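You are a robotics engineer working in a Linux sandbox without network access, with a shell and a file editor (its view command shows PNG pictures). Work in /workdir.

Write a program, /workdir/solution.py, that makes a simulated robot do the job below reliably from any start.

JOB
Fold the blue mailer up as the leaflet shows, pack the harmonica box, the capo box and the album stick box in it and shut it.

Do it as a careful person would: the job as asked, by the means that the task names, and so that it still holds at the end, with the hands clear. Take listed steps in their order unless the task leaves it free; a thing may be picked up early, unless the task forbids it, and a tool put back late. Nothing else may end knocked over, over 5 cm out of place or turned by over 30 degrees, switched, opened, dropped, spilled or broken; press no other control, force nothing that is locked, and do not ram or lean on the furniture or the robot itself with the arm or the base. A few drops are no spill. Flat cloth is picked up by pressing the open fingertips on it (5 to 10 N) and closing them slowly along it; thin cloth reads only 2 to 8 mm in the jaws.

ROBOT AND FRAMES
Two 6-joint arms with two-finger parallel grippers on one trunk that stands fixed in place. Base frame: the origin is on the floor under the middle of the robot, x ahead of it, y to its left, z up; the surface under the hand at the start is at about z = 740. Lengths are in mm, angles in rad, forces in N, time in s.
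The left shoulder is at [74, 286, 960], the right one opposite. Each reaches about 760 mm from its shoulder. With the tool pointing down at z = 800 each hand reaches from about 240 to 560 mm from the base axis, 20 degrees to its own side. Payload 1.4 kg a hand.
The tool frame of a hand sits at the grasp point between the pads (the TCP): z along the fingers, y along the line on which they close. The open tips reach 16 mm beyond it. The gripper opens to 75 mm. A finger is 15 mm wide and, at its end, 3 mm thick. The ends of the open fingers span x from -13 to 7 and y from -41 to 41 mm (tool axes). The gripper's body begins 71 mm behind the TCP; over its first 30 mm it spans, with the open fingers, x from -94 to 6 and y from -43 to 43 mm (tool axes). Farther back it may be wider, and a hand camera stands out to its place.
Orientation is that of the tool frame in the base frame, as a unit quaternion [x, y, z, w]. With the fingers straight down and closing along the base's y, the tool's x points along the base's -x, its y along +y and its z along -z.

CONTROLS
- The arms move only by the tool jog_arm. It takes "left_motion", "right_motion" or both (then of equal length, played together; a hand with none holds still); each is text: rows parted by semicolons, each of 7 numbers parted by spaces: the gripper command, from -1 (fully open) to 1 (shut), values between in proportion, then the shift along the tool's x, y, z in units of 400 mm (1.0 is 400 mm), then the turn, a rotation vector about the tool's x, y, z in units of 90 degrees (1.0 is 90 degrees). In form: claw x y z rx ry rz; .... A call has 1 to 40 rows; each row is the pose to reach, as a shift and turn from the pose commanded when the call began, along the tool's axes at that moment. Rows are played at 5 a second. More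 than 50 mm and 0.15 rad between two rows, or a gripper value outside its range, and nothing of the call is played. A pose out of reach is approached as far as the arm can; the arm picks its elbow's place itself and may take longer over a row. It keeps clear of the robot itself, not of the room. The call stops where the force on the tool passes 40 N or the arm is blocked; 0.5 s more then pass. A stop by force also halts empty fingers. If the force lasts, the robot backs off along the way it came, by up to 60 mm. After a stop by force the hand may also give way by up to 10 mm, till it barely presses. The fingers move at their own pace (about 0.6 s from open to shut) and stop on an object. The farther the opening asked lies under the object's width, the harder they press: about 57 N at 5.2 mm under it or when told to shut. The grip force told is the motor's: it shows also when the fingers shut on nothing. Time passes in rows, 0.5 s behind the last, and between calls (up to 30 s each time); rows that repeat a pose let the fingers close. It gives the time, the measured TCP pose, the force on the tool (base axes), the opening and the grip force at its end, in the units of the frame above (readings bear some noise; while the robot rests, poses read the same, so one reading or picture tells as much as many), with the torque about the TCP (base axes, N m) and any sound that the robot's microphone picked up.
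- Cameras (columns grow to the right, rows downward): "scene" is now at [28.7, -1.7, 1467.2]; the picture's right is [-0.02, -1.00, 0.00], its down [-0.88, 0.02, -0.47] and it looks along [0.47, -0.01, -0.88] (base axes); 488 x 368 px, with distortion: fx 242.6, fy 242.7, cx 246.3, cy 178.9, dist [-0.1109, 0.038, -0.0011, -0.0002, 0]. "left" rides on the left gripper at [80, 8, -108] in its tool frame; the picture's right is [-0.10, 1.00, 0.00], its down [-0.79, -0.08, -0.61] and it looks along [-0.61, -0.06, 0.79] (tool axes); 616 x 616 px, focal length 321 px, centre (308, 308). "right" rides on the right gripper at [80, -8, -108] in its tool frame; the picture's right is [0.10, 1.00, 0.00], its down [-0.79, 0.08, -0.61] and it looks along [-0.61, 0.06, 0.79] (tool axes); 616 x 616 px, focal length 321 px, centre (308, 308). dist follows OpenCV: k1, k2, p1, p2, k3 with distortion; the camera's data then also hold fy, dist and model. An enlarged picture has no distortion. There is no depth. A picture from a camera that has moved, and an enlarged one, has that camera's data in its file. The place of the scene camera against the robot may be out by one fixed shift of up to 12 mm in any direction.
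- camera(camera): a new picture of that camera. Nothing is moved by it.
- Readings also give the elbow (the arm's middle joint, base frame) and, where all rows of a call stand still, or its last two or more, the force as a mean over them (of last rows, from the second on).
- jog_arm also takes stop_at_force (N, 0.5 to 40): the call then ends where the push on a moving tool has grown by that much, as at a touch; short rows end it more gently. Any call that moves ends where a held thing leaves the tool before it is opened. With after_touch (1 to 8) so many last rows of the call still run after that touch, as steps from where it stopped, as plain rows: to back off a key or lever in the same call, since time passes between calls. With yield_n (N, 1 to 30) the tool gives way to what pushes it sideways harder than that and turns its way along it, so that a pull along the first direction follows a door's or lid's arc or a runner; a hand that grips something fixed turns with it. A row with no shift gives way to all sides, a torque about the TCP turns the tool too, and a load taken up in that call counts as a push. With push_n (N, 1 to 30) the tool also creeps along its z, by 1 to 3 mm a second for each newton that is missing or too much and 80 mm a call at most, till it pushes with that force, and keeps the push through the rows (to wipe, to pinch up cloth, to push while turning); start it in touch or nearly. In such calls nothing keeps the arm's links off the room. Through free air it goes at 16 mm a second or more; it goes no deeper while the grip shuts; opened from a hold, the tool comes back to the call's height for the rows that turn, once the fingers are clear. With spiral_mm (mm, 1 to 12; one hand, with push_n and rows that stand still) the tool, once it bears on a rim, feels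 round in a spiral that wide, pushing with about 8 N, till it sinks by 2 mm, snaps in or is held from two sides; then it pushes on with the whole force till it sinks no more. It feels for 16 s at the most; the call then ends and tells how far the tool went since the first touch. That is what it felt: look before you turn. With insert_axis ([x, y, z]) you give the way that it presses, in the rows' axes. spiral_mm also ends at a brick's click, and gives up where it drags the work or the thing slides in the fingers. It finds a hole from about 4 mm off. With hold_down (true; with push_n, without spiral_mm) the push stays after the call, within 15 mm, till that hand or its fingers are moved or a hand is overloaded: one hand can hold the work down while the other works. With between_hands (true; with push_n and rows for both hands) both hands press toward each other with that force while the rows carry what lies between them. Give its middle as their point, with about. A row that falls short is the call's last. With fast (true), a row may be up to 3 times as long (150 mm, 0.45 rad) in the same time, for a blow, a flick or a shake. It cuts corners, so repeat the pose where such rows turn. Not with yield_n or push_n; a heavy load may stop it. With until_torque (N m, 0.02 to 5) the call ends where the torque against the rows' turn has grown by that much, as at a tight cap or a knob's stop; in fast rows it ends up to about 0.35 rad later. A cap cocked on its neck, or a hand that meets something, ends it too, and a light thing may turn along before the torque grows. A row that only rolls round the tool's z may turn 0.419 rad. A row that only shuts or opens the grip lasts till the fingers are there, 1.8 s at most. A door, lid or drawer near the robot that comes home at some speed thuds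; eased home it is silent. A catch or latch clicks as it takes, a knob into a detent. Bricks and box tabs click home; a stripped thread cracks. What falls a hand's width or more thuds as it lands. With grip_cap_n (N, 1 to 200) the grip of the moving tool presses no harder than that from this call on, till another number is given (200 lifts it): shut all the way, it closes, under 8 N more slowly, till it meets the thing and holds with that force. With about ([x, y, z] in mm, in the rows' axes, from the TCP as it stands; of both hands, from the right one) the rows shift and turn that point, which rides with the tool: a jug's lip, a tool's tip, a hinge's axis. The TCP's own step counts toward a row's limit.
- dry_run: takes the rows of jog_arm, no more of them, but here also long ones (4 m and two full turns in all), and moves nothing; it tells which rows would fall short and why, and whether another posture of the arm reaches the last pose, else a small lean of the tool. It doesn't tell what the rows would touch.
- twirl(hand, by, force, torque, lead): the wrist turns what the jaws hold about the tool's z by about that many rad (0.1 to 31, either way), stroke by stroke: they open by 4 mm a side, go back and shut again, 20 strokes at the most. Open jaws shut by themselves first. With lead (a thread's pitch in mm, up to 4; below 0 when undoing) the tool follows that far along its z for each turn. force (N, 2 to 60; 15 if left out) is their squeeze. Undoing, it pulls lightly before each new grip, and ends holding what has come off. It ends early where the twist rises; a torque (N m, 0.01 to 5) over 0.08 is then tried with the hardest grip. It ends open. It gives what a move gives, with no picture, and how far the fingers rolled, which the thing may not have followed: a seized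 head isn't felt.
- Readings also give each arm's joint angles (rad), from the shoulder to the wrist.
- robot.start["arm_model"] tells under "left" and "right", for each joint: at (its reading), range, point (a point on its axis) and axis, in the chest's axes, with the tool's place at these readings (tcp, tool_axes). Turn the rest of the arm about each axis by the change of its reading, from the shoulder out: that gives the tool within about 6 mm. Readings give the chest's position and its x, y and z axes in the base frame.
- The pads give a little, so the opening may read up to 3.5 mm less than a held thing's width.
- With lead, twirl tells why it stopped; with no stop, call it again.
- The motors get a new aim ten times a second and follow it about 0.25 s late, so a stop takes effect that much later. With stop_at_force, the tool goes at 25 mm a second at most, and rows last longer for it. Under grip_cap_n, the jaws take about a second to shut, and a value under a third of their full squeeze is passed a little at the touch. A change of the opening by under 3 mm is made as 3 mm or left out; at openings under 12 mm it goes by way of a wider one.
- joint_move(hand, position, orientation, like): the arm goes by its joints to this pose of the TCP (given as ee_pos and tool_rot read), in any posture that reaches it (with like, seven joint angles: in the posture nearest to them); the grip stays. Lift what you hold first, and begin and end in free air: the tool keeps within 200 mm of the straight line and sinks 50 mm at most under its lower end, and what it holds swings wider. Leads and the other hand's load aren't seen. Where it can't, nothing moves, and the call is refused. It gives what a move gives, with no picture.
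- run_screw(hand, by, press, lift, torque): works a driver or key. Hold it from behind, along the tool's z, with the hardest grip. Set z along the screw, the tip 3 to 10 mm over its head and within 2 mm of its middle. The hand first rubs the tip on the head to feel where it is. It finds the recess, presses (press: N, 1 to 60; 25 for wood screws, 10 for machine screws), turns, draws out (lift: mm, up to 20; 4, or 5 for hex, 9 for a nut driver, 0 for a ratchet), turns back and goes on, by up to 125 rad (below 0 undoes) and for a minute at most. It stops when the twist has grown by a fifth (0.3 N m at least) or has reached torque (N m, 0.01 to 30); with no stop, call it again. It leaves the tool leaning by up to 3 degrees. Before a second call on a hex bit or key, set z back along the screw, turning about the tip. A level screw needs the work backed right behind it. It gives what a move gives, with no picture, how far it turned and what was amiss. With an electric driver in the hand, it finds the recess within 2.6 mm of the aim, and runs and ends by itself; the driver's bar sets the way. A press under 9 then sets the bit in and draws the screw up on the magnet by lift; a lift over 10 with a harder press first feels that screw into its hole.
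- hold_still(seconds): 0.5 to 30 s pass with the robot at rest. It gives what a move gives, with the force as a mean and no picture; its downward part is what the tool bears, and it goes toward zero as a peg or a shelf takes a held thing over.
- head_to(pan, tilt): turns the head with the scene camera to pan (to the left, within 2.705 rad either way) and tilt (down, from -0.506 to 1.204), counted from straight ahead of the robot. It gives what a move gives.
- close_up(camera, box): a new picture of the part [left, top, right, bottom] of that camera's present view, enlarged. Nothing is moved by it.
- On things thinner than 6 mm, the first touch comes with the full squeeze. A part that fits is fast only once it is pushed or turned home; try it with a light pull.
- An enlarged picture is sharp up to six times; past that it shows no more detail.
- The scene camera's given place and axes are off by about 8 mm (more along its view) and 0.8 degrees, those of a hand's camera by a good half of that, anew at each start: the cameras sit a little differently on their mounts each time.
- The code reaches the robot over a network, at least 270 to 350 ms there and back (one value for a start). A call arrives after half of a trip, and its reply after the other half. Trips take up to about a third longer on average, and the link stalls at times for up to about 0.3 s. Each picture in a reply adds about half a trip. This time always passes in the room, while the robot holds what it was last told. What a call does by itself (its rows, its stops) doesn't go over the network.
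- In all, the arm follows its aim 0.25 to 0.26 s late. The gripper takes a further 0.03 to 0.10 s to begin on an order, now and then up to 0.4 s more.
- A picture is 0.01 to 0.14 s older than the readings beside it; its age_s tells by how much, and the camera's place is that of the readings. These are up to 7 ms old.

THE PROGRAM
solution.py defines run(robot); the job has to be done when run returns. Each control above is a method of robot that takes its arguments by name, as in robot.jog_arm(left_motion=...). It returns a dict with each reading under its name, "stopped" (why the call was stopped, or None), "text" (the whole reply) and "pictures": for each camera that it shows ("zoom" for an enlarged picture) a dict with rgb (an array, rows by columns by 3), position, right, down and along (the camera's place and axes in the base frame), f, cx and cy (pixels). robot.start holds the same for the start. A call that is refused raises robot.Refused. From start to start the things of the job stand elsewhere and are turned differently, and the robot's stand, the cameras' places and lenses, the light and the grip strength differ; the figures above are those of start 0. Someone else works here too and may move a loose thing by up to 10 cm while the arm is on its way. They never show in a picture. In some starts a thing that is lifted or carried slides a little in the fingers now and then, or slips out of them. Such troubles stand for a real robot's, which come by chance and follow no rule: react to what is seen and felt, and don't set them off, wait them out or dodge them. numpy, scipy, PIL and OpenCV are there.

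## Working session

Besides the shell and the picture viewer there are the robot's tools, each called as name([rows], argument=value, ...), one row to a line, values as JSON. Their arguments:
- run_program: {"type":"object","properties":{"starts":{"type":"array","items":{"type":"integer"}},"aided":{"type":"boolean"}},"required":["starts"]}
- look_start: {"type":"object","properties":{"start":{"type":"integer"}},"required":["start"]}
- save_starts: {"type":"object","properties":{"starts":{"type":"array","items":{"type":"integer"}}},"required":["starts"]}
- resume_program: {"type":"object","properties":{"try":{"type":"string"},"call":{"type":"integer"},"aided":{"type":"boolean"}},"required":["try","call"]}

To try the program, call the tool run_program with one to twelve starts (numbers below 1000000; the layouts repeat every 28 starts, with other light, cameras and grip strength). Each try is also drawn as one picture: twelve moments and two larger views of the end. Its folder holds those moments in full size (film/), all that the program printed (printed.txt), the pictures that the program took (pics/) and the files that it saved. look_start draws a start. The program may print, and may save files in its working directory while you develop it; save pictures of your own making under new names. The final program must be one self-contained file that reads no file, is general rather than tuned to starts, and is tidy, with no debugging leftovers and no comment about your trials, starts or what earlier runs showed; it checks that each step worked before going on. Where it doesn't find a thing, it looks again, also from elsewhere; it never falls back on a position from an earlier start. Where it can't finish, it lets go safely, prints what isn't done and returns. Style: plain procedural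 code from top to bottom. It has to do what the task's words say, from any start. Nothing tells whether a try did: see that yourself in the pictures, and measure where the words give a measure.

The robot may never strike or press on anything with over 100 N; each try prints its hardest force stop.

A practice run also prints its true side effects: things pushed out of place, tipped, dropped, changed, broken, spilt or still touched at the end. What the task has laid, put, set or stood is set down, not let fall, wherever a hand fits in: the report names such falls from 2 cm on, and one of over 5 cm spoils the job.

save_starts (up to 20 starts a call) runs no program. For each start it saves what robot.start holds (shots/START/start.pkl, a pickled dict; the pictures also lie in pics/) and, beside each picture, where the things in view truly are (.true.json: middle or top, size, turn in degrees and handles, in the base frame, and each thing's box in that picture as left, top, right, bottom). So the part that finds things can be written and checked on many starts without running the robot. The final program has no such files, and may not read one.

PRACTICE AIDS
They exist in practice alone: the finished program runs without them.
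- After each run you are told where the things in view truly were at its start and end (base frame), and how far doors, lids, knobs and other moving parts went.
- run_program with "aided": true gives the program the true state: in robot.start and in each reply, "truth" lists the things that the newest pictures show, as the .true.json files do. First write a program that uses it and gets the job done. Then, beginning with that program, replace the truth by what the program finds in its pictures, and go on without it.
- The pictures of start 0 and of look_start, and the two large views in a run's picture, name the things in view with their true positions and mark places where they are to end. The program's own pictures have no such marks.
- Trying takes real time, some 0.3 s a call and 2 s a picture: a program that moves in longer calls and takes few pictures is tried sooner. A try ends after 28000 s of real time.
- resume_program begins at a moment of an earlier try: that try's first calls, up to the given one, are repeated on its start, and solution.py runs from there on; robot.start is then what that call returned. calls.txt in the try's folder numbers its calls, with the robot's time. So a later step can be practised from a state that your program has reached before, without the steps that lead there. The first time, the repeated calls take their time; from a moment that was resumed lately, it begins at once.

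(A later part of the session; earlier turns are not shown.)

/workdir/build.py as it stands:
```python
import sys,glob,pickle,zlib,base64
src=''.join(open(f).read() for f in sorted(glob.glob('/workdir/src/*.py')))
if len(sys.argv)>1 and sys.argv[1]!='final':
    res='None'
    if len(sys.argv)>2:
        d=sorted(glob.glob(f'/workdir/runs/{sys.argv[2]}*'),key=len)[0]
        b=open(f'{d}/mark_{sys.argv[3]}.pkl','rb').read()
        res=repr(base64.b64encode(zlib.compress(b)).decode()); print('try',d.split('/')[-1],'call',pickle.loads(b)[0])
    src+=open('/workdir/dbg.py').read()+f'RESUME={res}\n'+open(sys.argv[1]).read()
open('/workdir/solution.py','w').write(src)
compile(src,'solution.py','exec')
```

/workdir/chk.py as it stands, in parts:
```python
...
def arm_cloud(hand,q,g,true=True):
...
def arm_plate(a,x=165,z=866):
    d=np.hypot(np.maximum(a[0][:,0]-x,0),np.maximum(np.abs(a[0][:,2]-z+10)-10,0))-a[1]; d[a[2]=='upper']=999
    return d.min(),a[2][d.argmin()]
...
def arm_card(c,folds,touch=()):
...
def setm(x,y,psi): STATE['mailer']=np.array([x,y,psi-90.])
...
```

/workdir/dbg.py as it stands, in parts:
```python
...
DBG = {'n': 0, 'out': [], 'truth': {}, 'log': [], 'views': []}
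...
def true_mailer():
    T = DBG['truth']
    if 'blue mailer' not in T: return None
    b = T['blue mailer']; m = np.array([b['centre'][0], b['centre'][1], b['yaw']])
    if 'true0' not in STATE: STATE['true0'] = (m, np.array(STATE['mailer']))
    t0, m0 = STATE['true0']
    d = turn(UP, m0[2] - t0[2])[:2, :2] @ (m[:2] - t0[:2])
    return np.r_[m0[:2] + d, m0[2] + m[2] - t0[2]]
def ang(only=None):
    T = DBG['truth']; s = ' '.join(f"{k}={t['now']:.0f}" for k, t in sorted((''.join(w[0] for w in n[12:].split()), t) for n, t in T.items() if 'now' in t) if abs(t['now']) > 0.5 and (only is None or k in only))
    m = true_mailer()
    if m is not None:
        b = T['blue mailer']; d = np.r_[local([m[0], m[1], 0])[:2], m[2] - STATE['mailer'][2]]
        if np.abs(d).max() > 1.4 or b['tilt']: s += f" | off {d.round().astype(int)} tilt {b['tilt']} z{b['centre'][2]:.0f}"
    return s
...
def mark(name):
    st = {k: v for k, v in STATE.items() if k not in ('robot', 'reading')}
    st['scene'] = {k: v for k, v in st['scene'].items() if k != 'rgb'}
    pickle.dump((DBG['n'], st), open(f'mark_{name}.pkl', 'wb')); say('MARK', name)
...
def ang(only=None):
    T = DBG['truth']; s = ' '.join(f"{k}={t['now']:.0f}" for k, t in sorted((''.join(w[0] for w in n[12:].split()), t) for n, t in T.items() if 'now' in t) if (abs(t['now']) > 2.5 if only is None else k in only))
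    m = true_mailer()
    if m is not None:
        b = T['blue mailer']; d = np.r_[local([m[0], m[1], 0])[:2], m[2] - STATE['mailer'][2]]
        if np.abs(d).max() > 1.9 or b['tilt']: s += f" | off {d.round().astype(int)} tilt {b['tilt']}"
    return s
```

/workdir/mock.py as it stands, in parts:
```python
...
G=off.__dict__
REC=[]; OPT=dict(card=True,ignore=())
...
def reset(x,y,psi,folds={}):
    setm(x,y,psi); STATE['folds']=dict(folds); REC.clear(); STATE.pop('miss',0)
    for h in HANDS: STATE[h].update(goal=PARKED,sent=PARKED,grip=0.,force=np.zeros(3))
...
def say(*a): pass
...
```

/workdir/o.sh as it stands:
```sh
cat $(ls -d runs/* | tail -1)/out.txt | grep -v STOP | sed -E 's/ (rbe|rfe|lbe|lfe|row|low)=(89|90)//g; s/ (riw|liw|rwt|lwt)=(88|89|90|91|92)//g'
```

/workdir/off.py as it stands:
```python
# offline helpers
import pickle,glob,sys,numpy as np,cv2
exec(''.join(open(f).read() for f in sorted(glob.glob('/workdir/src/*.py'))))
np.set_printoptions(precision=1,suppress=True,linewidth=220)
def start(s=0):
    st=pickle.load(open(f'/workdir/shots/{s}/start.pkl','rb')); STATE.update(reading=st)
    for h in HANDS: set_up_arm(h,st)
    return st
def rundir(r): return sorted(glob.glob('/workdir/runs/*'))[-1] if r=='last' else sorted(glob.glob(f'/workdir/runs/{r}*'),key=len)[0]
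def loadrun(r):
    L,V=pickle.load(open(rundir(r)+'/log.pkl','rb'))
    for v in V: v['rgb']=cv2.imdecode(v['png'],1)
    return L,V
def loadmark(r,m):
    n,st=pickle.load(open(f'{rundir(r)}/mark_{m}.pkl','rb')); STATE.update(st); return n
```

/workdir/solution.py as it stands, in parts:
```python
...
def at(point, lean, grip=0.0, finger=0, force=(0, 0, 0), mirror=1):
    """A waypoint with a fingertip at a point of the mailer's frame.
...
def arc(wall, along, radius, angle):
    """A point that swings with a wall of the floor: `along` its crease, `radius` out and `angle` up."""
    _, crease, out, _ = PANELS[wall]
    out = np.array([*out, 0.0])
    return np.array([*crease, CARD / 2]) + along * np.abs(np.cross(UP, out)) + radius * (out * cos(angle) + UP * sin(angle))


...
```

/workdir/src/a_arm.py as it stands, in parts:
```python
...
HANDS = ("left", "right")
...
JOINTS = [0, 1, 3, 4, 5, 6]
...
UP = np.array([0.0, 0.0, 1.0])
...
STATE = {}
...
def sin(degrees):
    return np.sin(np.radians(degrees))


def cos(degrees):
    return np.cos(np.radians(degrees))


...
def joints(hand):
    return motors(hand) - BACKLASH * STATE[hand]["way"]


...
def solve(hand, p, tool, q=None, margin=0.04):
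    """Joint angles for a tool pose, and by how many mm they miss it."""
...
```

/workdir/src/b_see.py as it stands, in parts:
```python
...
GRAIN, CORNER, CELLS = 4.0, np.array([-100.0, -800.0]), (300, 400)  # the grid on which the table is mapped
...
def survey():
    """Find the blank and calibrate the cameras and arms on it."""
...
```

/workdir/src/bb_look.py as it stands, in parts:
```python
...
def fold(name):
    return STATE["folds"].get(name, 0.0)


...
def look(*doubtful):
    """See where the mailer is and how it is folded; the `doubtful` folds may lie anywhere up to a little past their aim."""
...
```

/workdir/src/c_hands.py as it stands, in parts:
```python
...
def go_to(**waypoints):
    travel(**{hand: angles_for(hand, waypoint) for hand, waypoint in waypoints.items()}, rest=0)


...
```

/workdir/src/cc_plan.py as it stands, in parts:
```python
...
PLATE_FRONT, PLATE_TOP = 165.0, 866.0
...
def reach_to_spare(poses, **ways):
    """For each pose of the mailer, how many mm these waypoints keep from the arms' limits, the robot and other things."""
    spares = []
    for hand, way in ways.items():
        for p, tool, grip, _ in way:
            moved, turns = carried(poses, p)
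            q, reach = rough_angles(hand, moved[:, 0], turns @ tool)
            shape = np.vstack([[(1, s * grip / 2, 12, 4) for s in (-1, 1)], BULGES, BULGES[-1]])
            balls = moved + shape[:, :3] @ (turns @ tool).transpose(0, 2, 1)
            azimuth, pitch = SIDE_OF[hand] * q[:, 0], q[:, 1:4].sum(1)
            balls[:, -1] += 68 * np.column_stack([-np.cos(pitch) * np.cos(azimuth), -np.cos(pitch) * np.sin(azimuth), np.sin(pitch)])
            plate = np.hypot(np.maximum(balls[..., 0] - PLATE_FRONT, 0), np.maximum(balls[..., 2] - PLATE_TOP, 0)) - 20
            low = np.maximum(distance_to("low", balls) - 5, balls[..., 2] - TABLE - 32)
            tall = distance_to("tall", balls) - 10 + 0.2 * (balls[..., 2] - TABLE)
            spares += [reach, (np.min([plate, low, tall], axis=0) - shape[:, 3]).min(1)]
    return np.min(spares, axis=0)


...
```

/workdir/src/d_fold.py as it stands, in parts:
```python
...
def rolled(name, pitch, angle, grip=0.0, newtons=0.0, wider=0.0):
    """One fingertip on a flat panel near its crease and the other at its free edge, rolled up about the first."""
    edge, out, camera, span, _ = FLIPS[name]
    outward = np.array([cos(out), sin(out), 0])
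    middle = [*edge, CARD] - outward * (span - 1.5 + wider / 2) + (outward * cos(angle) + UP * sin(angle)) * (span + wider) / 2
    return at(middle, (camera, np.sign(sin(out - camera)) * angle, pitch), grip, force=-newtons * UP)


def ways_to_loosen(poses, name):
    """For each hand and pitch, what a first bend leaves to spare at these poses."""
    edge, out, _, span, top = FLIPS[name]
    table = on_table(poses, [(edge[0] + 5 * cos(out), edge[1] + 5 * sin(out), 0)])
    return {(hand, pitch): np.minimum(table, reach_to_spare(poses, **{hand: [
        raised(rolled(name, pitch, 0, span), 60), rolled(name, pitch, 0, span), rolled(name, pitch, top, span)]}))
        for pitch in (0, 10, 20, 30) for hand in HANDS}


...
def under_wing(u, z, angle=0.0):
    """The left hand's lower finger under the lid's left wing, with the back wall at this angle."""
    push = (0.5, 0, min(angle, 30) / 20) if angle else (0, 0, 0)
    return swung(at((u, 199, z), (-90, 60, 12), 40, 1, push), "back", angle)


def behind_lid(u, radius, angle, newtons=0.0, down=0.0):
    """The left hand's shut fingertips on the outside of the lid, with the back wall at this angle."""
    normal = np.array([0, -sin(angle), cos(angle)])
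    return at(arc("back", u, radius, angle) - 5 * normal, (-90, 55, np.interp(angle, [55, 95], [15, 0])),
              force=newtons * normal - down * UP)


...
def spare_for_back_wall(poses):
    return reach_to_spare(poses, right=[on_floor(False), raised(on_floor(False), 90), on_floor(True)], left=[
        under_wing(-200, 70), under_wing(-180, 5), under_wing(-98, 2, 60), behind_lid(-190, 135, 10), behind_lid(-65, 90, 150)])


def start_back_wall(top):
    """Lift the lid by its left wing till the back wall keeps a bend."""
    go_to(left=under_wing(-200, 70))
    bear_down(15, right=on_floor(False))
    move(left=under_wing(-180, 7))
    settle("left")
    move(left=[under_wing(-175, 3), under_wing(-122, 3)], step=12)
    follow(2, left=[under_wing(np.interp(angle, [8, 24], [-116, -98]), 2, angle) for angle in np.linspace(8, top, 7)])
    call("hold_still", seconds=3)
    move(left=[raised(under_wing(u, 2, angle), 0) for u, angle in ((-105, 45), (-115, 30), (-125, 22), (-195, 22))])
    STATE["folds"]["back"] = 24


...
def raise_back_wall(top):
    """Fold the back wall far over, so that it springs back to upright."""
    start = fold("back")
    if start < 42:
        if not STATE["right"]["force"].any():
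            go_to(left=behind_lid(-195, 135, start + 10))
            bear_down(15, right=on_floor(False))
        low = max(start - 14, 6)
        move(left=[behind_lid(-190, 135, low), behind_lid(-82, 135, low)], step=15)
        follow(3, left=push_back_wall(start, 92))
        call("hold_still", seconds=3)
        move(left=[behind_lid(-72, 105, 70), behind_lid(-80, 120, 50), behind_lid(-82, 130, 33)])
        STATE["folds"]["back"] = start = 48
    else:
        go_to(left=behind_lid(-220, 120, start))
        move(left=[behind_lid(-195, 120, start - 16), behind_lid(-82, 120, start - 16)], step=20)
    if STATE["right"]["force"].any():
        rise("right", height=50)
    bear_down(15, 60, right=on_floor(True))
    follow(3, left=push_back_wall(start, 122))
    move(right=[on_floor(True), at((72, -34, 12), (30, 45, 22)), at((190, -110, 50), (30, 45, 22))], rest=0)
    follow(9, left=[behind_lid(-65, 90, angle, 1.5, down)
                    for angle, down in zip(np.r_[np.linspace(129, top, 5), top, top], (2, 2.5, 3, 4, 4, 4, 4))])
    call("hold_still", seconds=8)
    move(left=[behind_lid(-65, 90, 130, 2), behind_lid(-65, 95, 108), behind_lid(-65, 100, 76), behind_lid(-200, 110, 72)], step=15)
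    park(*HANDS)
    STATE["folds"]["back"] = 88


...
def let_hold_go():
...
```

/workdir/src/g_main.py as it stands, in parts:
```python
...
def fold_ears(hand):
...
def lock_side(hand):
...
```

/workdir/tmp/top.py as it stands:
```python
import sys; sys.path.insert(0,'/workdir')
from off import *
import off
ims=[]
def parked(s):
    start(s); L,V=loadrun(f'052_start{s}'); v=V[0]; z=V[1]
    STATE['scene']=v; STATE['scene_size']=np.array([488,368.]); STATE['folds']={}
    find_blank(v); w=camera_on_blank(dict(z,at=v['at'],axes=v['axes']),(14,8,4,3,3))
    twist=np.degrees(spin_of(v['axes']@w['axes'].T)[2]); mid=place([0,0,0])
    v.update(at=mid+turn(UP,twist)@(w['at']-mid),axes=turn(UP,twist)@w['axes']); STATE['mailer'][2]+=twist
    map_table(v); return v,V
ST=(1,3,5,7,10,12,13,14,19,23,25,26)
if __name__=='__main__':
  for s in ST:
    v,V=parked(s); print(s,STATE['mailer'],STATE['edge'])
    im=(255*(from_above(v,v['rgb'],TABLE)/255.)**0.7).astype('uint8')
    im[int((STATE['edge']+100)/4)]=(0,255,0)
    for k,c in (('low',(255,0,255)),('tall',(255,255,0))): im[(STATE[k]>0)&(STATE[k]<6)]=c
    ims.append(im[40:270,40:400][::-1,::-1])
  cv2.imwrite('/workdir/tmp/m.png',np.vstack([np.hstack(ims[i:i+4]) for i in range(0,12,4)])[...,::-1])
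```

```bash
cd /workdir; cat > tmp/bl.py <<'EOF'
import sys; sys.path.insert(0,'/workdir')
from chk import *
start(0); STATE['low']=STATE['tall']=np.full(CELLS,999.)
for m in ((330,215,25),(320,305,30),(420,140,15),(340,100,10)):
  setm(*m); print(m)
  for cam,tilt,pit in ((-90,55,0),(-90,55,-12),(-90,55,-24),(-90,45,-20),(-105,50,-10),(-115,45,0)):
    r=[]
    for a,rad in ((108,95),(122,95),(135,90),(150,90)):
        F={'back':a,'left wing':27,'front':14,'left inner':14,'right inner':14}; STATE['folds']=F
        n=np.array([0,-sin(a),cos(a)]); k=np.interp(a,[95,150],[0,1])
        w=at(arc('back',-65,rad,a)-5*n,(-90+(cam+90)*k,55+(tilt-55)*k,pit*k))
        q,_=solve('left',*w[:2]); c=arm_cloud('left',q,0); cd=arm_card(c,F,('lid','back'))
        r.append('%3.0f pl%3.0f %3.0f %s/%s'%(reach_to_spare(STATE['mailer'][None],left=[w])[0],arm_plate(c)[0],cd[0],cd[1],cd[2][-8:]))
    print('  ',(cam,tilt,pit),' | '.join(r))
EOF
python3 tmp/bl.py
```

```text
(330, 215, 25)
   (-90, 55, 0)  19 pl 30   1 fing/eft wing |   1 pl 12   4 fing/eft wing | -18 pl  0   6 fing/eft wing | -36 pl  0   9 fing/eft wing
   (-90, 55, -12)  24 pl 35   2 fing/eft wing |  11 pl 21   6 fing/eft wing |  -5 pl  5   9 fing/eft wing | -22 pl  0  11 fing/eft wing
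   (-90, 55, -24)  29 pl 40   3 fing/eft wing |  21 pl 31   8 fing/eft wing |  11 pl 22  11 fing/eft wing |   4 pl 20  13 fing/eft wing
   (-90, 45, -20)  32 pl 43   3 fing/eft wing |  28 pl 38   9 fing/eft wing |  21 pl 31  12 fing/eft wing |  15 pl 24  15 tip/eft wing
   (-105, 50, -10)  28 pl 40   4 fing/eft wing |  20 pl 30   9 fing/eft wing |  11 pl 22  12 fing/eft wing |   3 pl 19  14 tip/eft wing
   (-115, 45, 0)  28 pl 39   4 fing/eft wing |  19 pl 29   9 fing/eft wing |   8 pl 20  12 fing/eft wing |  -2 pl 16  15 tip/eft wing
(320, 305, 30)
   (-90, 55, 0)   9 pl 20   1 fing/eft wing |  -2 pl 11   4 fing/eft wing | -18 pl  0   6 fing/eft wing | -36 pl  0   9 fing/eft wing
   (-90, 55, -12)  13 pl 23   2 fing/eft wing |   3 pl 16   6 fing/eft wing | -11 pl  2   9 fing/eft wing | -27 pl  0  11 fing/eft wing
   (-90, 55, -24)  17 pl 27   3 fing/eft wing |  10 pl 22   8 fing/eft wing |  -3 pl 10  11 fing/eft wing | -15 pl  0  13 fing/eft wing
   (-90, 45, -20)  20 pl 31   3 fing/eft wing |  19 pl 31   9 fing/eft wing |  11 pl 23  12 fing/eft wing |   3 pl 15  15 tip/eft wing
   (-105, 50, -10)  16 pl 26   4 fing/eft wing |  10 pl 21   9 fing/eft wing |  -2 pl 10  12 fing/eft wing | -14 pl  0  14 tip/eft wing
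   (-115, 45, 0)  16 pl 26   4 fing/eft wing |   9 pl 21   9 fing/eft wing |  -3 pl  9  12 fing/eft wing | -16 pl  0  15 tip/eft wing
(420, 140, 15)
   (-90, 55, 0)  81 pl137   1 fing/eft wing |  81 pl114   4 fing/eft wing |  79 pl 98   6 fing/eft wing |  62 pl 82   9 fing/eft wing
   (-90, 55, -12)  80 pl144   2 fing/eft wing |  80 pl129   6 fing/eft wing |  80 pl120   9 fing/eft wing |  80 pl112  11 fing/eft wing
   (-90, 55, -24)  80 pl151   3 fing/eft wing |  80 pl142   8 fing/eft wing |  69 pl139  11 fing/eft wing |  48 pl140  13 fing/eft wing
   (-90, 45, -20)  86 pl150   3 fing/eft wing |  92 pl141   9 fing/eft wing |  88 pl137  12 fing/eft wing |  77 pl135  15 tip/eft wing
   (-105, 50, -10)  83 pl150   4 fing/eft wing |  88 pl141   9 fing/eft wing |  81 pl139  12 fing/eft wing |  69 pl138  14 tip/eft wing
   (-115, 45, 0)  87 pl150   4 fing/eft wing |  94 pl140   9 fing/eft wing |  94 pl137  12 fing/eft wing |  90 pl132  15 tip/eft wing
(340, 100, 10)
   (-90, 55, 0)  58 pl 75   1 fing/eft wing |  35 pl 52   4 fing/eft wing |  15 pl 35   6 fing/eft wing |  -5 pl 17   9 fing/eft wing
   (-90, 55, -12)  64 pl 81   2 fing/eft wing |  49 pl 65   6 fing/eft wing |  37 pl 55   9 fing/eft wing |  25 pl 47  11 fing/eft wing
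   (-90, 55, -24)  71 pl 87   3 fing/eft wing |  64 pl 79   8 fing/eft wing |  60 pl 76  11 fing/eft wing |  58 pl 76  13 fing/eft wing
   (-90, 45, -20)  72 pl 87   3 fing/eft wing |  66 pl 79   9 fing/eft wing |  61 pl 74  12 fing/eft wing |  57 pl 71  15 tip/eft wing
   (-105, 50, -10)  70 pl 87   4 fing/eft wing |  62 pl 78   9 fing/eft wing |  57 pl 75  12 fing/eft wing |  54 pl 74  14 tip/eft wing
   (-115, 45, 0)  69 pl 86   4 fing/eft wing |  60 pl 77   9 fing/eft wing |  53 pl 73  12 fing/eft wing |  46 pl 68  15 tip/eft wing
```

```bash
cd /workdir; python3 - <<'EOF'
s=open('src/d_fold.py').read()
s=s.replace('''    return at(arc("back", u, radius, angle) - 5 * normal, (-90, 55, np.interp(angle, [55, 95], [15, 0])),
              force=newtons * normal - down * UP)''','''    lean = -90, np.interp(angle, [95, 150], [55, 45]), np.interp(angle, [55, 95, 150], [15, 0, -20])
    return at(arc("back", u, radius, angle) - 5 * normal, lean, force=newtons * normal - down * UP)


def beside_lid(v, z, grip=0.0):
    return at((-200, v, z), (-90, 42, 12), grip, 1)''')
s=s.replace("under_wing(-200, 70), under_wing(-180, 5)","under_wing(-180, 5)")
s=s.replace("go_to(left=under_wing(-200, 70))","go_to(left=beside_lid(199, 60, 40))")
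s=s.replace("go_to(left=behind_lid(-195, 135, start + 10))","go_to(left=beside_lid(180, 80))")
s=s.replace("go_to(left=behind_lid(-220, 120, start))","go_to(left=beside_lid(150, 100))")
s=s.replace("behind_lid(-65, 100, 76), behind_lid(-200, 110, 72)]","behind_lid(-65, 100, 76), beside_lid(100, 105)]")
open('src/d_fold.py','w').write(s)
d=open('dbg.py').read()
d+='''
_look,_fit=look,fit_mailer
def short(n): return ''.join(w[0] for w in n.split()) if ' ' in n else n
def fit_mailer(view,ranges,slack):
    q=_fit(view,ranges,slack); m=true_mailer(); seen=STATE.get('seen',{})
    DBG['views'][-1].update(ranges=ranges,fit=(np.array(STATE['mailer']),dict(STATE['folds']),q),seen=dict(seen),true=m,joints2={h:joints(h) for h in HANDS})
    M=STATE['mailer']
    say('look q=%.1f (%.0f,%.0f,%.0f)'%(q,M[0],M[1],M[2]+90),'err',(M-m) if m is not None else '?',' '.join('%s=%.0f%+.0f'%(short(k),seen.get(k,0),fold(k)-seen.get(k,0)) for k in ranges))
    return q
def traced(name,marks=False):
    f=globals()[name]
    def g(*a,**k):
        if marks: mark(f"{name}_{DBG['n']}")
        say('==',name,*[x for x in a if not callable(x) and np.size(x)<4],'t=%.0f'%STATE['reading']['clock'])
        r=f(*a,**k); m=STATE.pop('miss',0)
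        say('  end',name,r if r is not None else '','MISS %.0f'%m if m>2 else '',ang()); return r
    globals()[name]=g
for _n in ('slide_flat','loosen','start_back_wall','raise_back_wall','carry_by_side','raise_front_wall','take_hold','fold_ear','right_back_wall','raise_side','roll_side','carry','fold_wing','fold_flap','shut_lid','pick_box','place_box'):
    if _n in globals(): traced(_n)
'''
open('dbg.py','w').write(d)
EOF
cat > e.py <<'EOF'
STEPS=[('cal',lambda:(survey(),true_mailer())),('bent',give_first_bends),('walls',fold_walls),('lears',lambda:fold_ears('left')),('rears',lambda:fold_ears('right')),('rside',lambda:lock_side('right')),('lside',lambda:lock_side('left'))]
def experiment():
    for k,(name,f) in enumerate(STEPS):
        if k<STATE.get('stage',0): continue
        f(); STATE['stage']=k+1; mark(name)
    let_hold_go(); look()
EOF
cat > tmp/mk.py <<'EOF'
import sys,time; sys.path.insert(0,'/workdir'); sys.path.insert(0,'/workdir/tmp')
from mock import *
import mock
from top import parked
G['look']=lambda *a,**k:None; G['pinch']=lambda *a:True; G['motors']=G['joints']
OPT['card']=False
def wrap(n):
    f=G[n]
    def g(*a):
        k=len(REC); M=STATE['mailer'].copy()
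        if n=='roll_side': f(*a); r=True
        else: r=f(*a)
        if n=='slide_flat': STATE['mailer']=a[0].copy()
        R=REC[k:]; o=dict(miss=max(r['miss'] for r in R),**{k:min(r[k] for r in R) for k in ('plate','arm')})
        if o['miss']>3 or o['plate'][0]<18 or o['arm'][0]<18:
            w=lambda key,best:best(R,key=lambda r:r[key])['w']
            OUT.append(f"   {n} {a[0] if a and isinstance(a[0],str) else ''} ({M[0]:.0f},{M[1]:.0f},{M[2]+90:.0f}) "+(f"miss {o['miss']:.0f}@{w('miss',max)} " if o['miss']>3 else '')+(f"plate {o['plate'][0]:.0f} {o['plate'][1]}@{w('plate',min)} " if o['plate'][0]<18 else '')+(f"arm {o['arm'][0]:.0f} {o['arm'][1]}-{o['arm'][2]}@{w('arm',min)}" if o['arm'][0]<18 else ''))
        return r
    G[n]=g
OUT=[]
for n in ('slide_flat','loosen','start_back_wall','raise_back_wall','carry_by_side','raise_front_wall','take_hold','let_hold_go2','fold_ear','right_back_wall','raise_side','roll_side','carry'):
    if n in G: wrap(n)
def job(s):
    j=G['joints']; G['joints']=G['motors']=lambda h:np.array(STATE['reading'][h+'_joint angles'])[JOINTS]
    parked(s); G['joints']=G['motors']=j; m=STATE['mailer']; reset(m[0],m[1],m[2]+90); STATE.pop('holder',None); OUT.clear()
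    try:
        G['give_first_bends'](); G['fold_walls']()
        for h in HANDS: G['fold_ears'](h)
        for h in HANDS[::-1]: G['lock_side'](h)
    except Trouble as e: OUT.append('   TROUBLE '+str(e)+' '+str(REC[-1]['w']))
    return '\n'.join([f'start {s}']+OUT)
from multiprocessing import Pool
with Pool(2) as p:
    for r in p.imap(job,eval(sys.argv[1])): print(r,flush=True)
EOF
(OMP_NUM_THREADS=1 python3 tmp/mk.py "(1,3,5,7,12,13,25,26)" > tmp/mk.txt 2>&1 &) ; python3 build.py e.py; sleep 100; cat tmp/mk.txt
```

```text
start 1
start 3
   loosen right inner (288,220,7) plate 3 cam*@loosen:1145 
   raise_back_wall  (330,230,25) plate 18 cam*@follow:317 
start 5
   start_back_wall  (330,170,15) plate 16 cam@start_back_wall:1184 
   raise_back_wall  (330,170,15) plate 0 body@raise_back_wall:1220 
start 7
```

```bash
cd /workdir; sleep 45; cat tmp/mk.txt; python3 - <<'EOF'
s=open('src/cc_plan.py').read()
s=s.replace("for p, tool, grip, _ in way:","for p, tool, grip, force in way:")
s=s.replace("np.maximum(balls[..., 2] - PLATE_TOP, 0)) - 20","np.maximum(balls[..., 2] - PLATE_TOP + 2 * force[2], 0)) - 22")
open('src/cc_plan.py','w').write(s)
s=open('src/d_fold.py').read()
s=s.replace("rolled(name, pitch, 0, span), rolled(name, pitch, top, span)]","rolled(name, pitch, 0, span, 20), rolled(name, pitch, top, span, 20)]")
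s=s.replace("at((190, -110, 50), (30, 45, 22))","at((200, -65, 40), (30, 45, 22))")
open('src/d_fold.py','w').write(s)
EOF
cat > tmp/bl.py <<'EOF'
import sys; sys.path.insert(0,'/workdir')
from chk import *
start(0); STATE['low']=STATE['tall']=np.full(CELLS,999.)
for m in ((330,170,15),(420,140,15)):
  setm(*m)
  for end in ((190,-110,50),(200,-65,40),(200,-50,35)):
    r=[]
    for k in np.linspace(0,1,6):
        F={'back':125 if k<1 else 150,'left wing':27,'front':14,'left inner':14,'right inner':14}; STATE['folds']=F
        w=at(np.array([72,-34,12])*(1-k)+k*np.array(end),(30,45,22))
        q,_=solve('right',*w[:2]); c=arm_cloud('right',q,0); cd=arm_card(c,F)
        r.append('pl%3.0f %3.0f %s/%s'%(arm_plate(c)[0],cd[0],cd[1],cd[2][-8:]))
    print('  ',end,' | '.join(r))
EOF
python3 tmp/bl.py; python3 build.py e.py
```

```text
start 1
start 3
   loosen right inner (288,220,7) plate 3 cam*@loosen:1145 
   raise_back_wall  (330,230,25) plate 18 cam*@follow:317 
start 5
   start_back_wall  (330,170,15) plate 16 cam@start_back_wall:1184 
   raise_back_wall  (330,170,15) plate 0 body@raise_back_wall:1220 
start 7
start 12
   raise_back_wall  (350,140,10) plate 0 body@raise_back_wall:1220 
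start 13
   raise_back_wall  (360,230,15) plate 7 body@raise_back_wall:1220 
start 25
   loosen left inner (300,335,-5) plate 13 cam*@loosen:1141 
   raise_back_wall  (320,290,30) plate 3 cam*@follow:317 
start 26
   carry_by_side  (460,215,25) miss 12@carry_by_side:1253 plate 18 cam@slip_under_inner_wall:1240 
   TROUBLE a place is out of the right hand's reach let_hold_go:1335
   (190, -110, 50) pl 34  14 body/ght wing | pl 23  17 tip/front | pl 12  20 tip/ront ear | pl  2  24 tip/ront ear | pl  0  30 tip/ront ear | pl  0  47 tip/ront ear
   (200, -65, 40) pl 34  14 body/ght wing | pl 31  16 body/ght wing | pl 29  20 body/ght wing | pl 26  25 tip/ront ear | pl 24  29 tip/ht inner | pl 24  29 tip/ht inner
   (200, -50, 35) pl 34  14 body/ght wing | pl 34  14 body/ght wing | pl 35  17 body/ght wing | pl 35  26 tip/ront ear | pl 36  25 tip/ht inner | pl 39  23 tip/ht inner
   (190, -110, 50) pl108  14 body/ght wing | pl104  17 tip/front | pl 94  20 tip/ront ear | pl 85  24 tip/ront ear | pl 76  30 tip/ront ear | pl 67  47 tip/ront ear
   (200, -65, 40) pl108  14 body/ght wing | pl112  16 body/ght wing | pl113  20 body/ght wing | pl113  25 tip/ront ear | pl113  29 tip/ht inner | pl113  29 tip/ht inner
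   (200, -50, 35) pl108  14 body/ght wing | pl114  14 body/ght wing | pl119  17 body/ght wing | pl122  26 tip/ront ear | pl125  25 tip/ht inner | pl128  23 tip/ht inner
```

```bash
cd /workdir; sed -i 's/at((200, -65, 40), (30, 45, 22))/at((200, -55, 36), (30, 45, 22))/' src/d_fold.py; python3 build.py e.py
```

```text
(no output)
```

run_program(starts=[0], aided=true)

```text
start 0: the program ran to its end; ended at 753 s after 326 calls; force stops 0; side effects: none; picture: runs/053_start0/film.png
truly, at the start (base frame, mm): blue mailer middle [405.0, 129.0, 741.0], turned -77.0 degrees; harmonica box middle [435.0, -346.0, 756.0], turned 162.0 degrees; blue mailer inside top [409.0, 130.0, 743.0], turned -77.0 degrees; capo box middle [457.0, -277.0, 756.0], turned 162.0 degrees; album stick box middle [479.0, -209.0, 756.0], turned 162.0 degrees; blue mailer front wall middle [312.0, 107.0, 741.0], turned to 0.0 degrees (shut 90.0, open 0.0); blue mailer right front ear middle [342.0, -15.0, 741.0], turned to -0.0 degrees (shut 90.0, open 0.0); order board middle [457.0, -277.0, 744.0], turned 162.0 degrees; blue mailer right inner wall middle [455.0, -84.0, 741.0], turned to 0.0 degrees (shut 90.0, open 0.0); blue mailer right wall top middle [446.0, -46.0, 741.0], turned to 0.0 degrees (shut 90.0, open 0.0); blue mailer left front ear middle [284.0, 231.0, 741.0], turned to -0.0 degrees (shut 90.0, open 0.0); blue mailer right outer wall middle [437.0, -7.0, 741.0], turned to -0.0 degrees (shut 90.0, open 0.0); blue mailer left outer wall middle [373.0, 265.0, 741.0], turned to -0.0 degrees (shut 90.0, open 0.0); blue mailer back wall middle [498.0, 151.0, 741.0], turned to -0.0 degrees (shut 90.0, open 0.0); blue mailer right back ear middle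 [525.0, 28.0, 741.0], turned to 0.0 degrees (shut 90.0, open 0.0); blue mailer left wall top middle [364.0, 304.0, 741.0], turned to 0.0 degrees (shut 90.0, open 0.0)
truly, at the end (base frame, mm): blue mailer middle [292.0, 92.0, 741.0], turned -24.0 degrees; harmonica box middle [435.0, -346.0, 756.0], turned 162.0 degrees; blue mailer inside top [294.0, 96.0, 743.0], turned -24.0 degrees; capo box middle [457.0, -277.0, 756.0], turned 162.0 degrees; album stick box middle [479.0, -209.0, 756.0], turned 162.0 degrees; blue mailer tuck flap middle [356.0, 233.0, 941.0], turned to 0.1 degrees (shut 90.0, open 0.0); blue mailer left lid wing middle [229.0, 236.0, 864.0], turned to 26.4 degrees (shut 90.0, open 0.0); blue mailer lid middle [340.0, 198.0, 859.0], turned to 0.3 degrees (shut 90.0, open 0.0); blue mailer left back ear middle [208.0, 212.0, 773.0], turned to 0.1 degrees (shut 90.0, open 0.0); purple mini plug middle [542.0, 607.0, 754.0], turned 90.0 degrees; red mini plug middle [542.0, 639.0, 754.0], turned 90.0 degrees; order board middle [457.0, -277.0, 744.0], turned 162.0 degrees; green mini plug middle [542.0, 671.0, 754.0], turned 90.0 degrees; blue mailer back wall middle [323.0, 161.0, 775.0], turned to 64.2 degrees (shut 90.0, open 0.0); blue mailer right lid wing middle [449.0, 149.0, 859.0], turned to -1.2 degrees (shut 90.0, open 0.0); blue mailer left outer wall middle [165.0, 150.0, 741.0], turned to -0.3 degrees (shut 90.0, open 0.0)
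truly, parts that move: blue mailer front wall turns from 90 (shut) to 0 (open) degrees: 0 at the start, 0 to 48.2 on the way, 16.4 at the end; blue mailer right front ear turns from 90 (shut) to 0 (open) degrees: -0 at the start, -0 to -0 on the way, 0 at the end; blue mailer right inner wall turns from 90 (shut) to 0 (open) degrees: 0 at the start, -0.1 to 50.3 on the way, 17 at the end; blue mailer right wall top turns from 90 (shut) to 0 (open) degrees: 0 at the start, -2.9 to 0.9 on the way, -1.4 at the end; blue mailer left front ear turns from 90 (shut) to 0 (open) degrees: -0 at the start, -0 to -0 on the way, 0 at the end; blue mailer right outer wall turns from 90 (shut) to 0 (open) degrees: -0 at the start, -0 to 0.1 on the way, 0.1 at the end; blue mailer left outer wall turns from 90 (shut) to 0 (open) degrees: -0 at the start, -0.3 to 0.1 on the way, -0.3 at the end; blue mailer back wall turns from 90 (shut) to 0 (open) degrees: -0 at the start, -0.7 to 129.5 on the way, 64.2 at the end
Traceback (most recent call last):
  File "solution.py", line 1598, in run
    experiment()
    ~~~~~~~~~~^^
  File "solution.py", line 1668, in experiment
    f(); STATE['stage']=k+1; mark(name)
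    ~^^
  File "solution.py", line 1503, in fold_walls
    overbent("back", 150, 78, stand_back_wall, 156)
    ~~~~~~~~^^^^^^^^^^^^^^^^^^^^^^^^^^^^^^^^^^^^^^^
  File "solution.py", line 1489, in overbent
    look(name)
    ~~~~^^^^^^
  File "solution.py", line 904, in look
    raise Trouble("the mailer is not seen as it should be")
<run_path>.Trouble: the mailer is not seen as it should be
```

```bash
cd /workdir; sh o.sh
```

```text
[48] MARK cal
[49] look q=0.3 (396,128,13) err [ 0.4  0.1 -0. ] lid=-0-0
[49] == slide_flat [400. 125. -80.] t=122
[58]   end slide_flat   
[60] look q=0.3 (398,127,12) err [ 0.4  0.1 -0.1] lid=-0-0
[60] == loosen front t=145
[73]   end loosen    | off [  4 -11   0] tilt 0
[74] look q=0.2 (389,121,12) err [ 0.6  0.  -0.1] front=-0+2 lid=-0-0
[74] == slide_flat [400. 125. -80.] t=178
[83]   end slide_flat    | off [-2  8 -1] tilt 0
[85] look q=0.3 (396,124,11) err [-0.3 -0.7 -0.6] lid=-0-0 front=-0+2
[85] == loosen front t=202
[97]   end loosen    | off [  2 -12  -4] tilt 0
[98] look q=0.2 (385,120,6) err [ 0.9  0.3 -0.6] front=4-1 lid=-0-0
[98] == loosen front t=235
[112]   end loosen   
[113] look q=0.2 (384,119,5) err [-0.3 -0.3 -0.1] front=16-1 lid=-0-0
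[113] == loosen left inner t=271
[126]   end loosen   liw=16
[127] look q=0.2 (384,119,6) err [-0.4 -0.5  0.1] front=16-0 lid=0-0 li=16-1
[127] == loosen left wing t=302
[139]   end loosen   fw=16 liw=16 | off [-10   6   2] tilt 0
[140] look q=0.2 (389,129,7) err [-0.4 -0.7 -0.3] front=16-0 lid=0-0 li=16-1 lw=0+1
[140] == loosen left wing t=331
[150]   end loosen   fw=16 liw=16 | off [-9  5  1] tilt 0
[151] look q=0.2 (393,139,8) err [ 0.1 -0.2  0. ] front=16+0 lid=0-0 li=16-1 lw=0+2
[151] == loosen left wing t=356
[164]   end loosen   fw=16 liw=17 | off [-13   8   3] tilt 0
[165] look q=0.2 (399,153,11) err [-0.   0.  -0.4] front=16-0 lid=-0-0 li=17-1 lw=0+1
[165] == loosen left wing t=386
[176]   end loosen   fw=16 liw=17 | off [-10   6   1] tilt 0
[177] look q=0.2 (403,163,13) err [ 0.3 -0.7  0.2] front=16+0 lid=0-0 li=17-1 lw=-0+1
[177] == loosen left wing t=413
[187]   end loosen   fw=16 liw=17 | off [-12   6   2] tilt 0
[188] look q=0.2 (407,176,15) err [ 0.4 -0.1  0.1] front=16+0 lid=0+0 li=17-0 lw=0+1
[188] == slide_flat [390. 185. -70.] t=439
[197]   end slide_flat   fw=16 liw=17 | off [-9 -8  4] tilt 0
[199] look q=0.2 (396,183,18) err [-0.1 -0.2 -0.6] front=16-0 lid=0-0 li=17+1 lw=0+2
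[199] == loosen left wing t=462
[210]   end loosen   fw=16 liw=17 | off [-10   6   2] tilt 0
[211] look q=0.4 (399,193,19) err [-0.4 -0.5 -0. ] front=16-0 lid=0-0 li=17+1 lw=-0+2
[211] == loosen left wing t=489
[225]   end loosen   fw=16 liw=17 llw=16
[226] look q=0.3 (399,194,19) err [-0.4 -0.5  0. ] front=16+0 lid=0-0 li=17+1 lw=16+2
[226] == loosen right inner t=521
[240]   end loosen   fw=16 liw=17 llw=16 | off [3 1 0] tilt 0
[241] look q=0.3 (401,191,20) err [-0.1 -0.5  0.1] front=16+0 lid=0+0 li=17+2 lw=16+3 ri=16-3
[241] MARK bent
[241] == start_back_wall 60 t=562
[261]   end start_back_wall   bw=23 fw=16 liw=17 llw=23 riw=17 | off [ 2  6 -3] tilt 0
[261] == raise_back_wall 150 t=602
[296]   end raise_back_wall   bw=64 liw=17 llw=26 | off [ 16 -78  22] tilt 0
[297] look q=18.5 (399,198,17) err [ 66.2  48.6 -24.6] front=16-37 back=64+23 lid=0+4 li=17-44 lw=26+26 ri=17+6
[298] look q=1.0 (334,152,40) err [ 1.3  2.5 -1.3] front=16-2 back=64-0 lid=0+0 li=17+33 lw=26+3 ri=17-2
[298] == raise_back_wall 156 t=684
[323]   end raise_back_wall  MISS 31 bw=64 liw=17 llw=26 | off [ 15 -79  26] tilt 0
[324] look q=9.4 (333,148,42) err [ 49.9  58.  -24.9] front=16-25 back=64-73 lid=0+1 li=17+57 lw=26-9 ri=17+31
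[325] look q=9.2 (316,146,4) err [ 32.9  55.8 -62.3] front=16-42 back=64+28 lid=0-4 li=17+67 lw=26-7 ri=17+35
[326] look q=9.2 (315,146,4) err [ 32.2  55.9 -62.2] front=16-38 back=64+29 lid=0-6 li=17+68 lw=26-8 ri=17+35
[326] Traceback (most recent call last):
  File "solution.py", line 1598, in run
    experiment()
    ~~~~~~~~~~^^
  File "solution.py", line 1668, in experiment
    f(); STATE['stage']=k+1; mark(name)
    ~^^
  File "solution.py", line 1503, in fold_walls
    overbent("back", 150, 78, stand_back_wall, 156)
    ~~~~~~~~^^^^^^^^^^^^^^^^^^^^^^^^^^^^^^^^^^^^^^^
  File "solution.py", line 1489, in overbent
    look(name)
    ~~~~^^^^^^
  File "solution.py", line 904, in look
    raise Trouble("the mailer is not seen as it should be")
<run_path>.Trouble: the mailer is not seen as it should be
```

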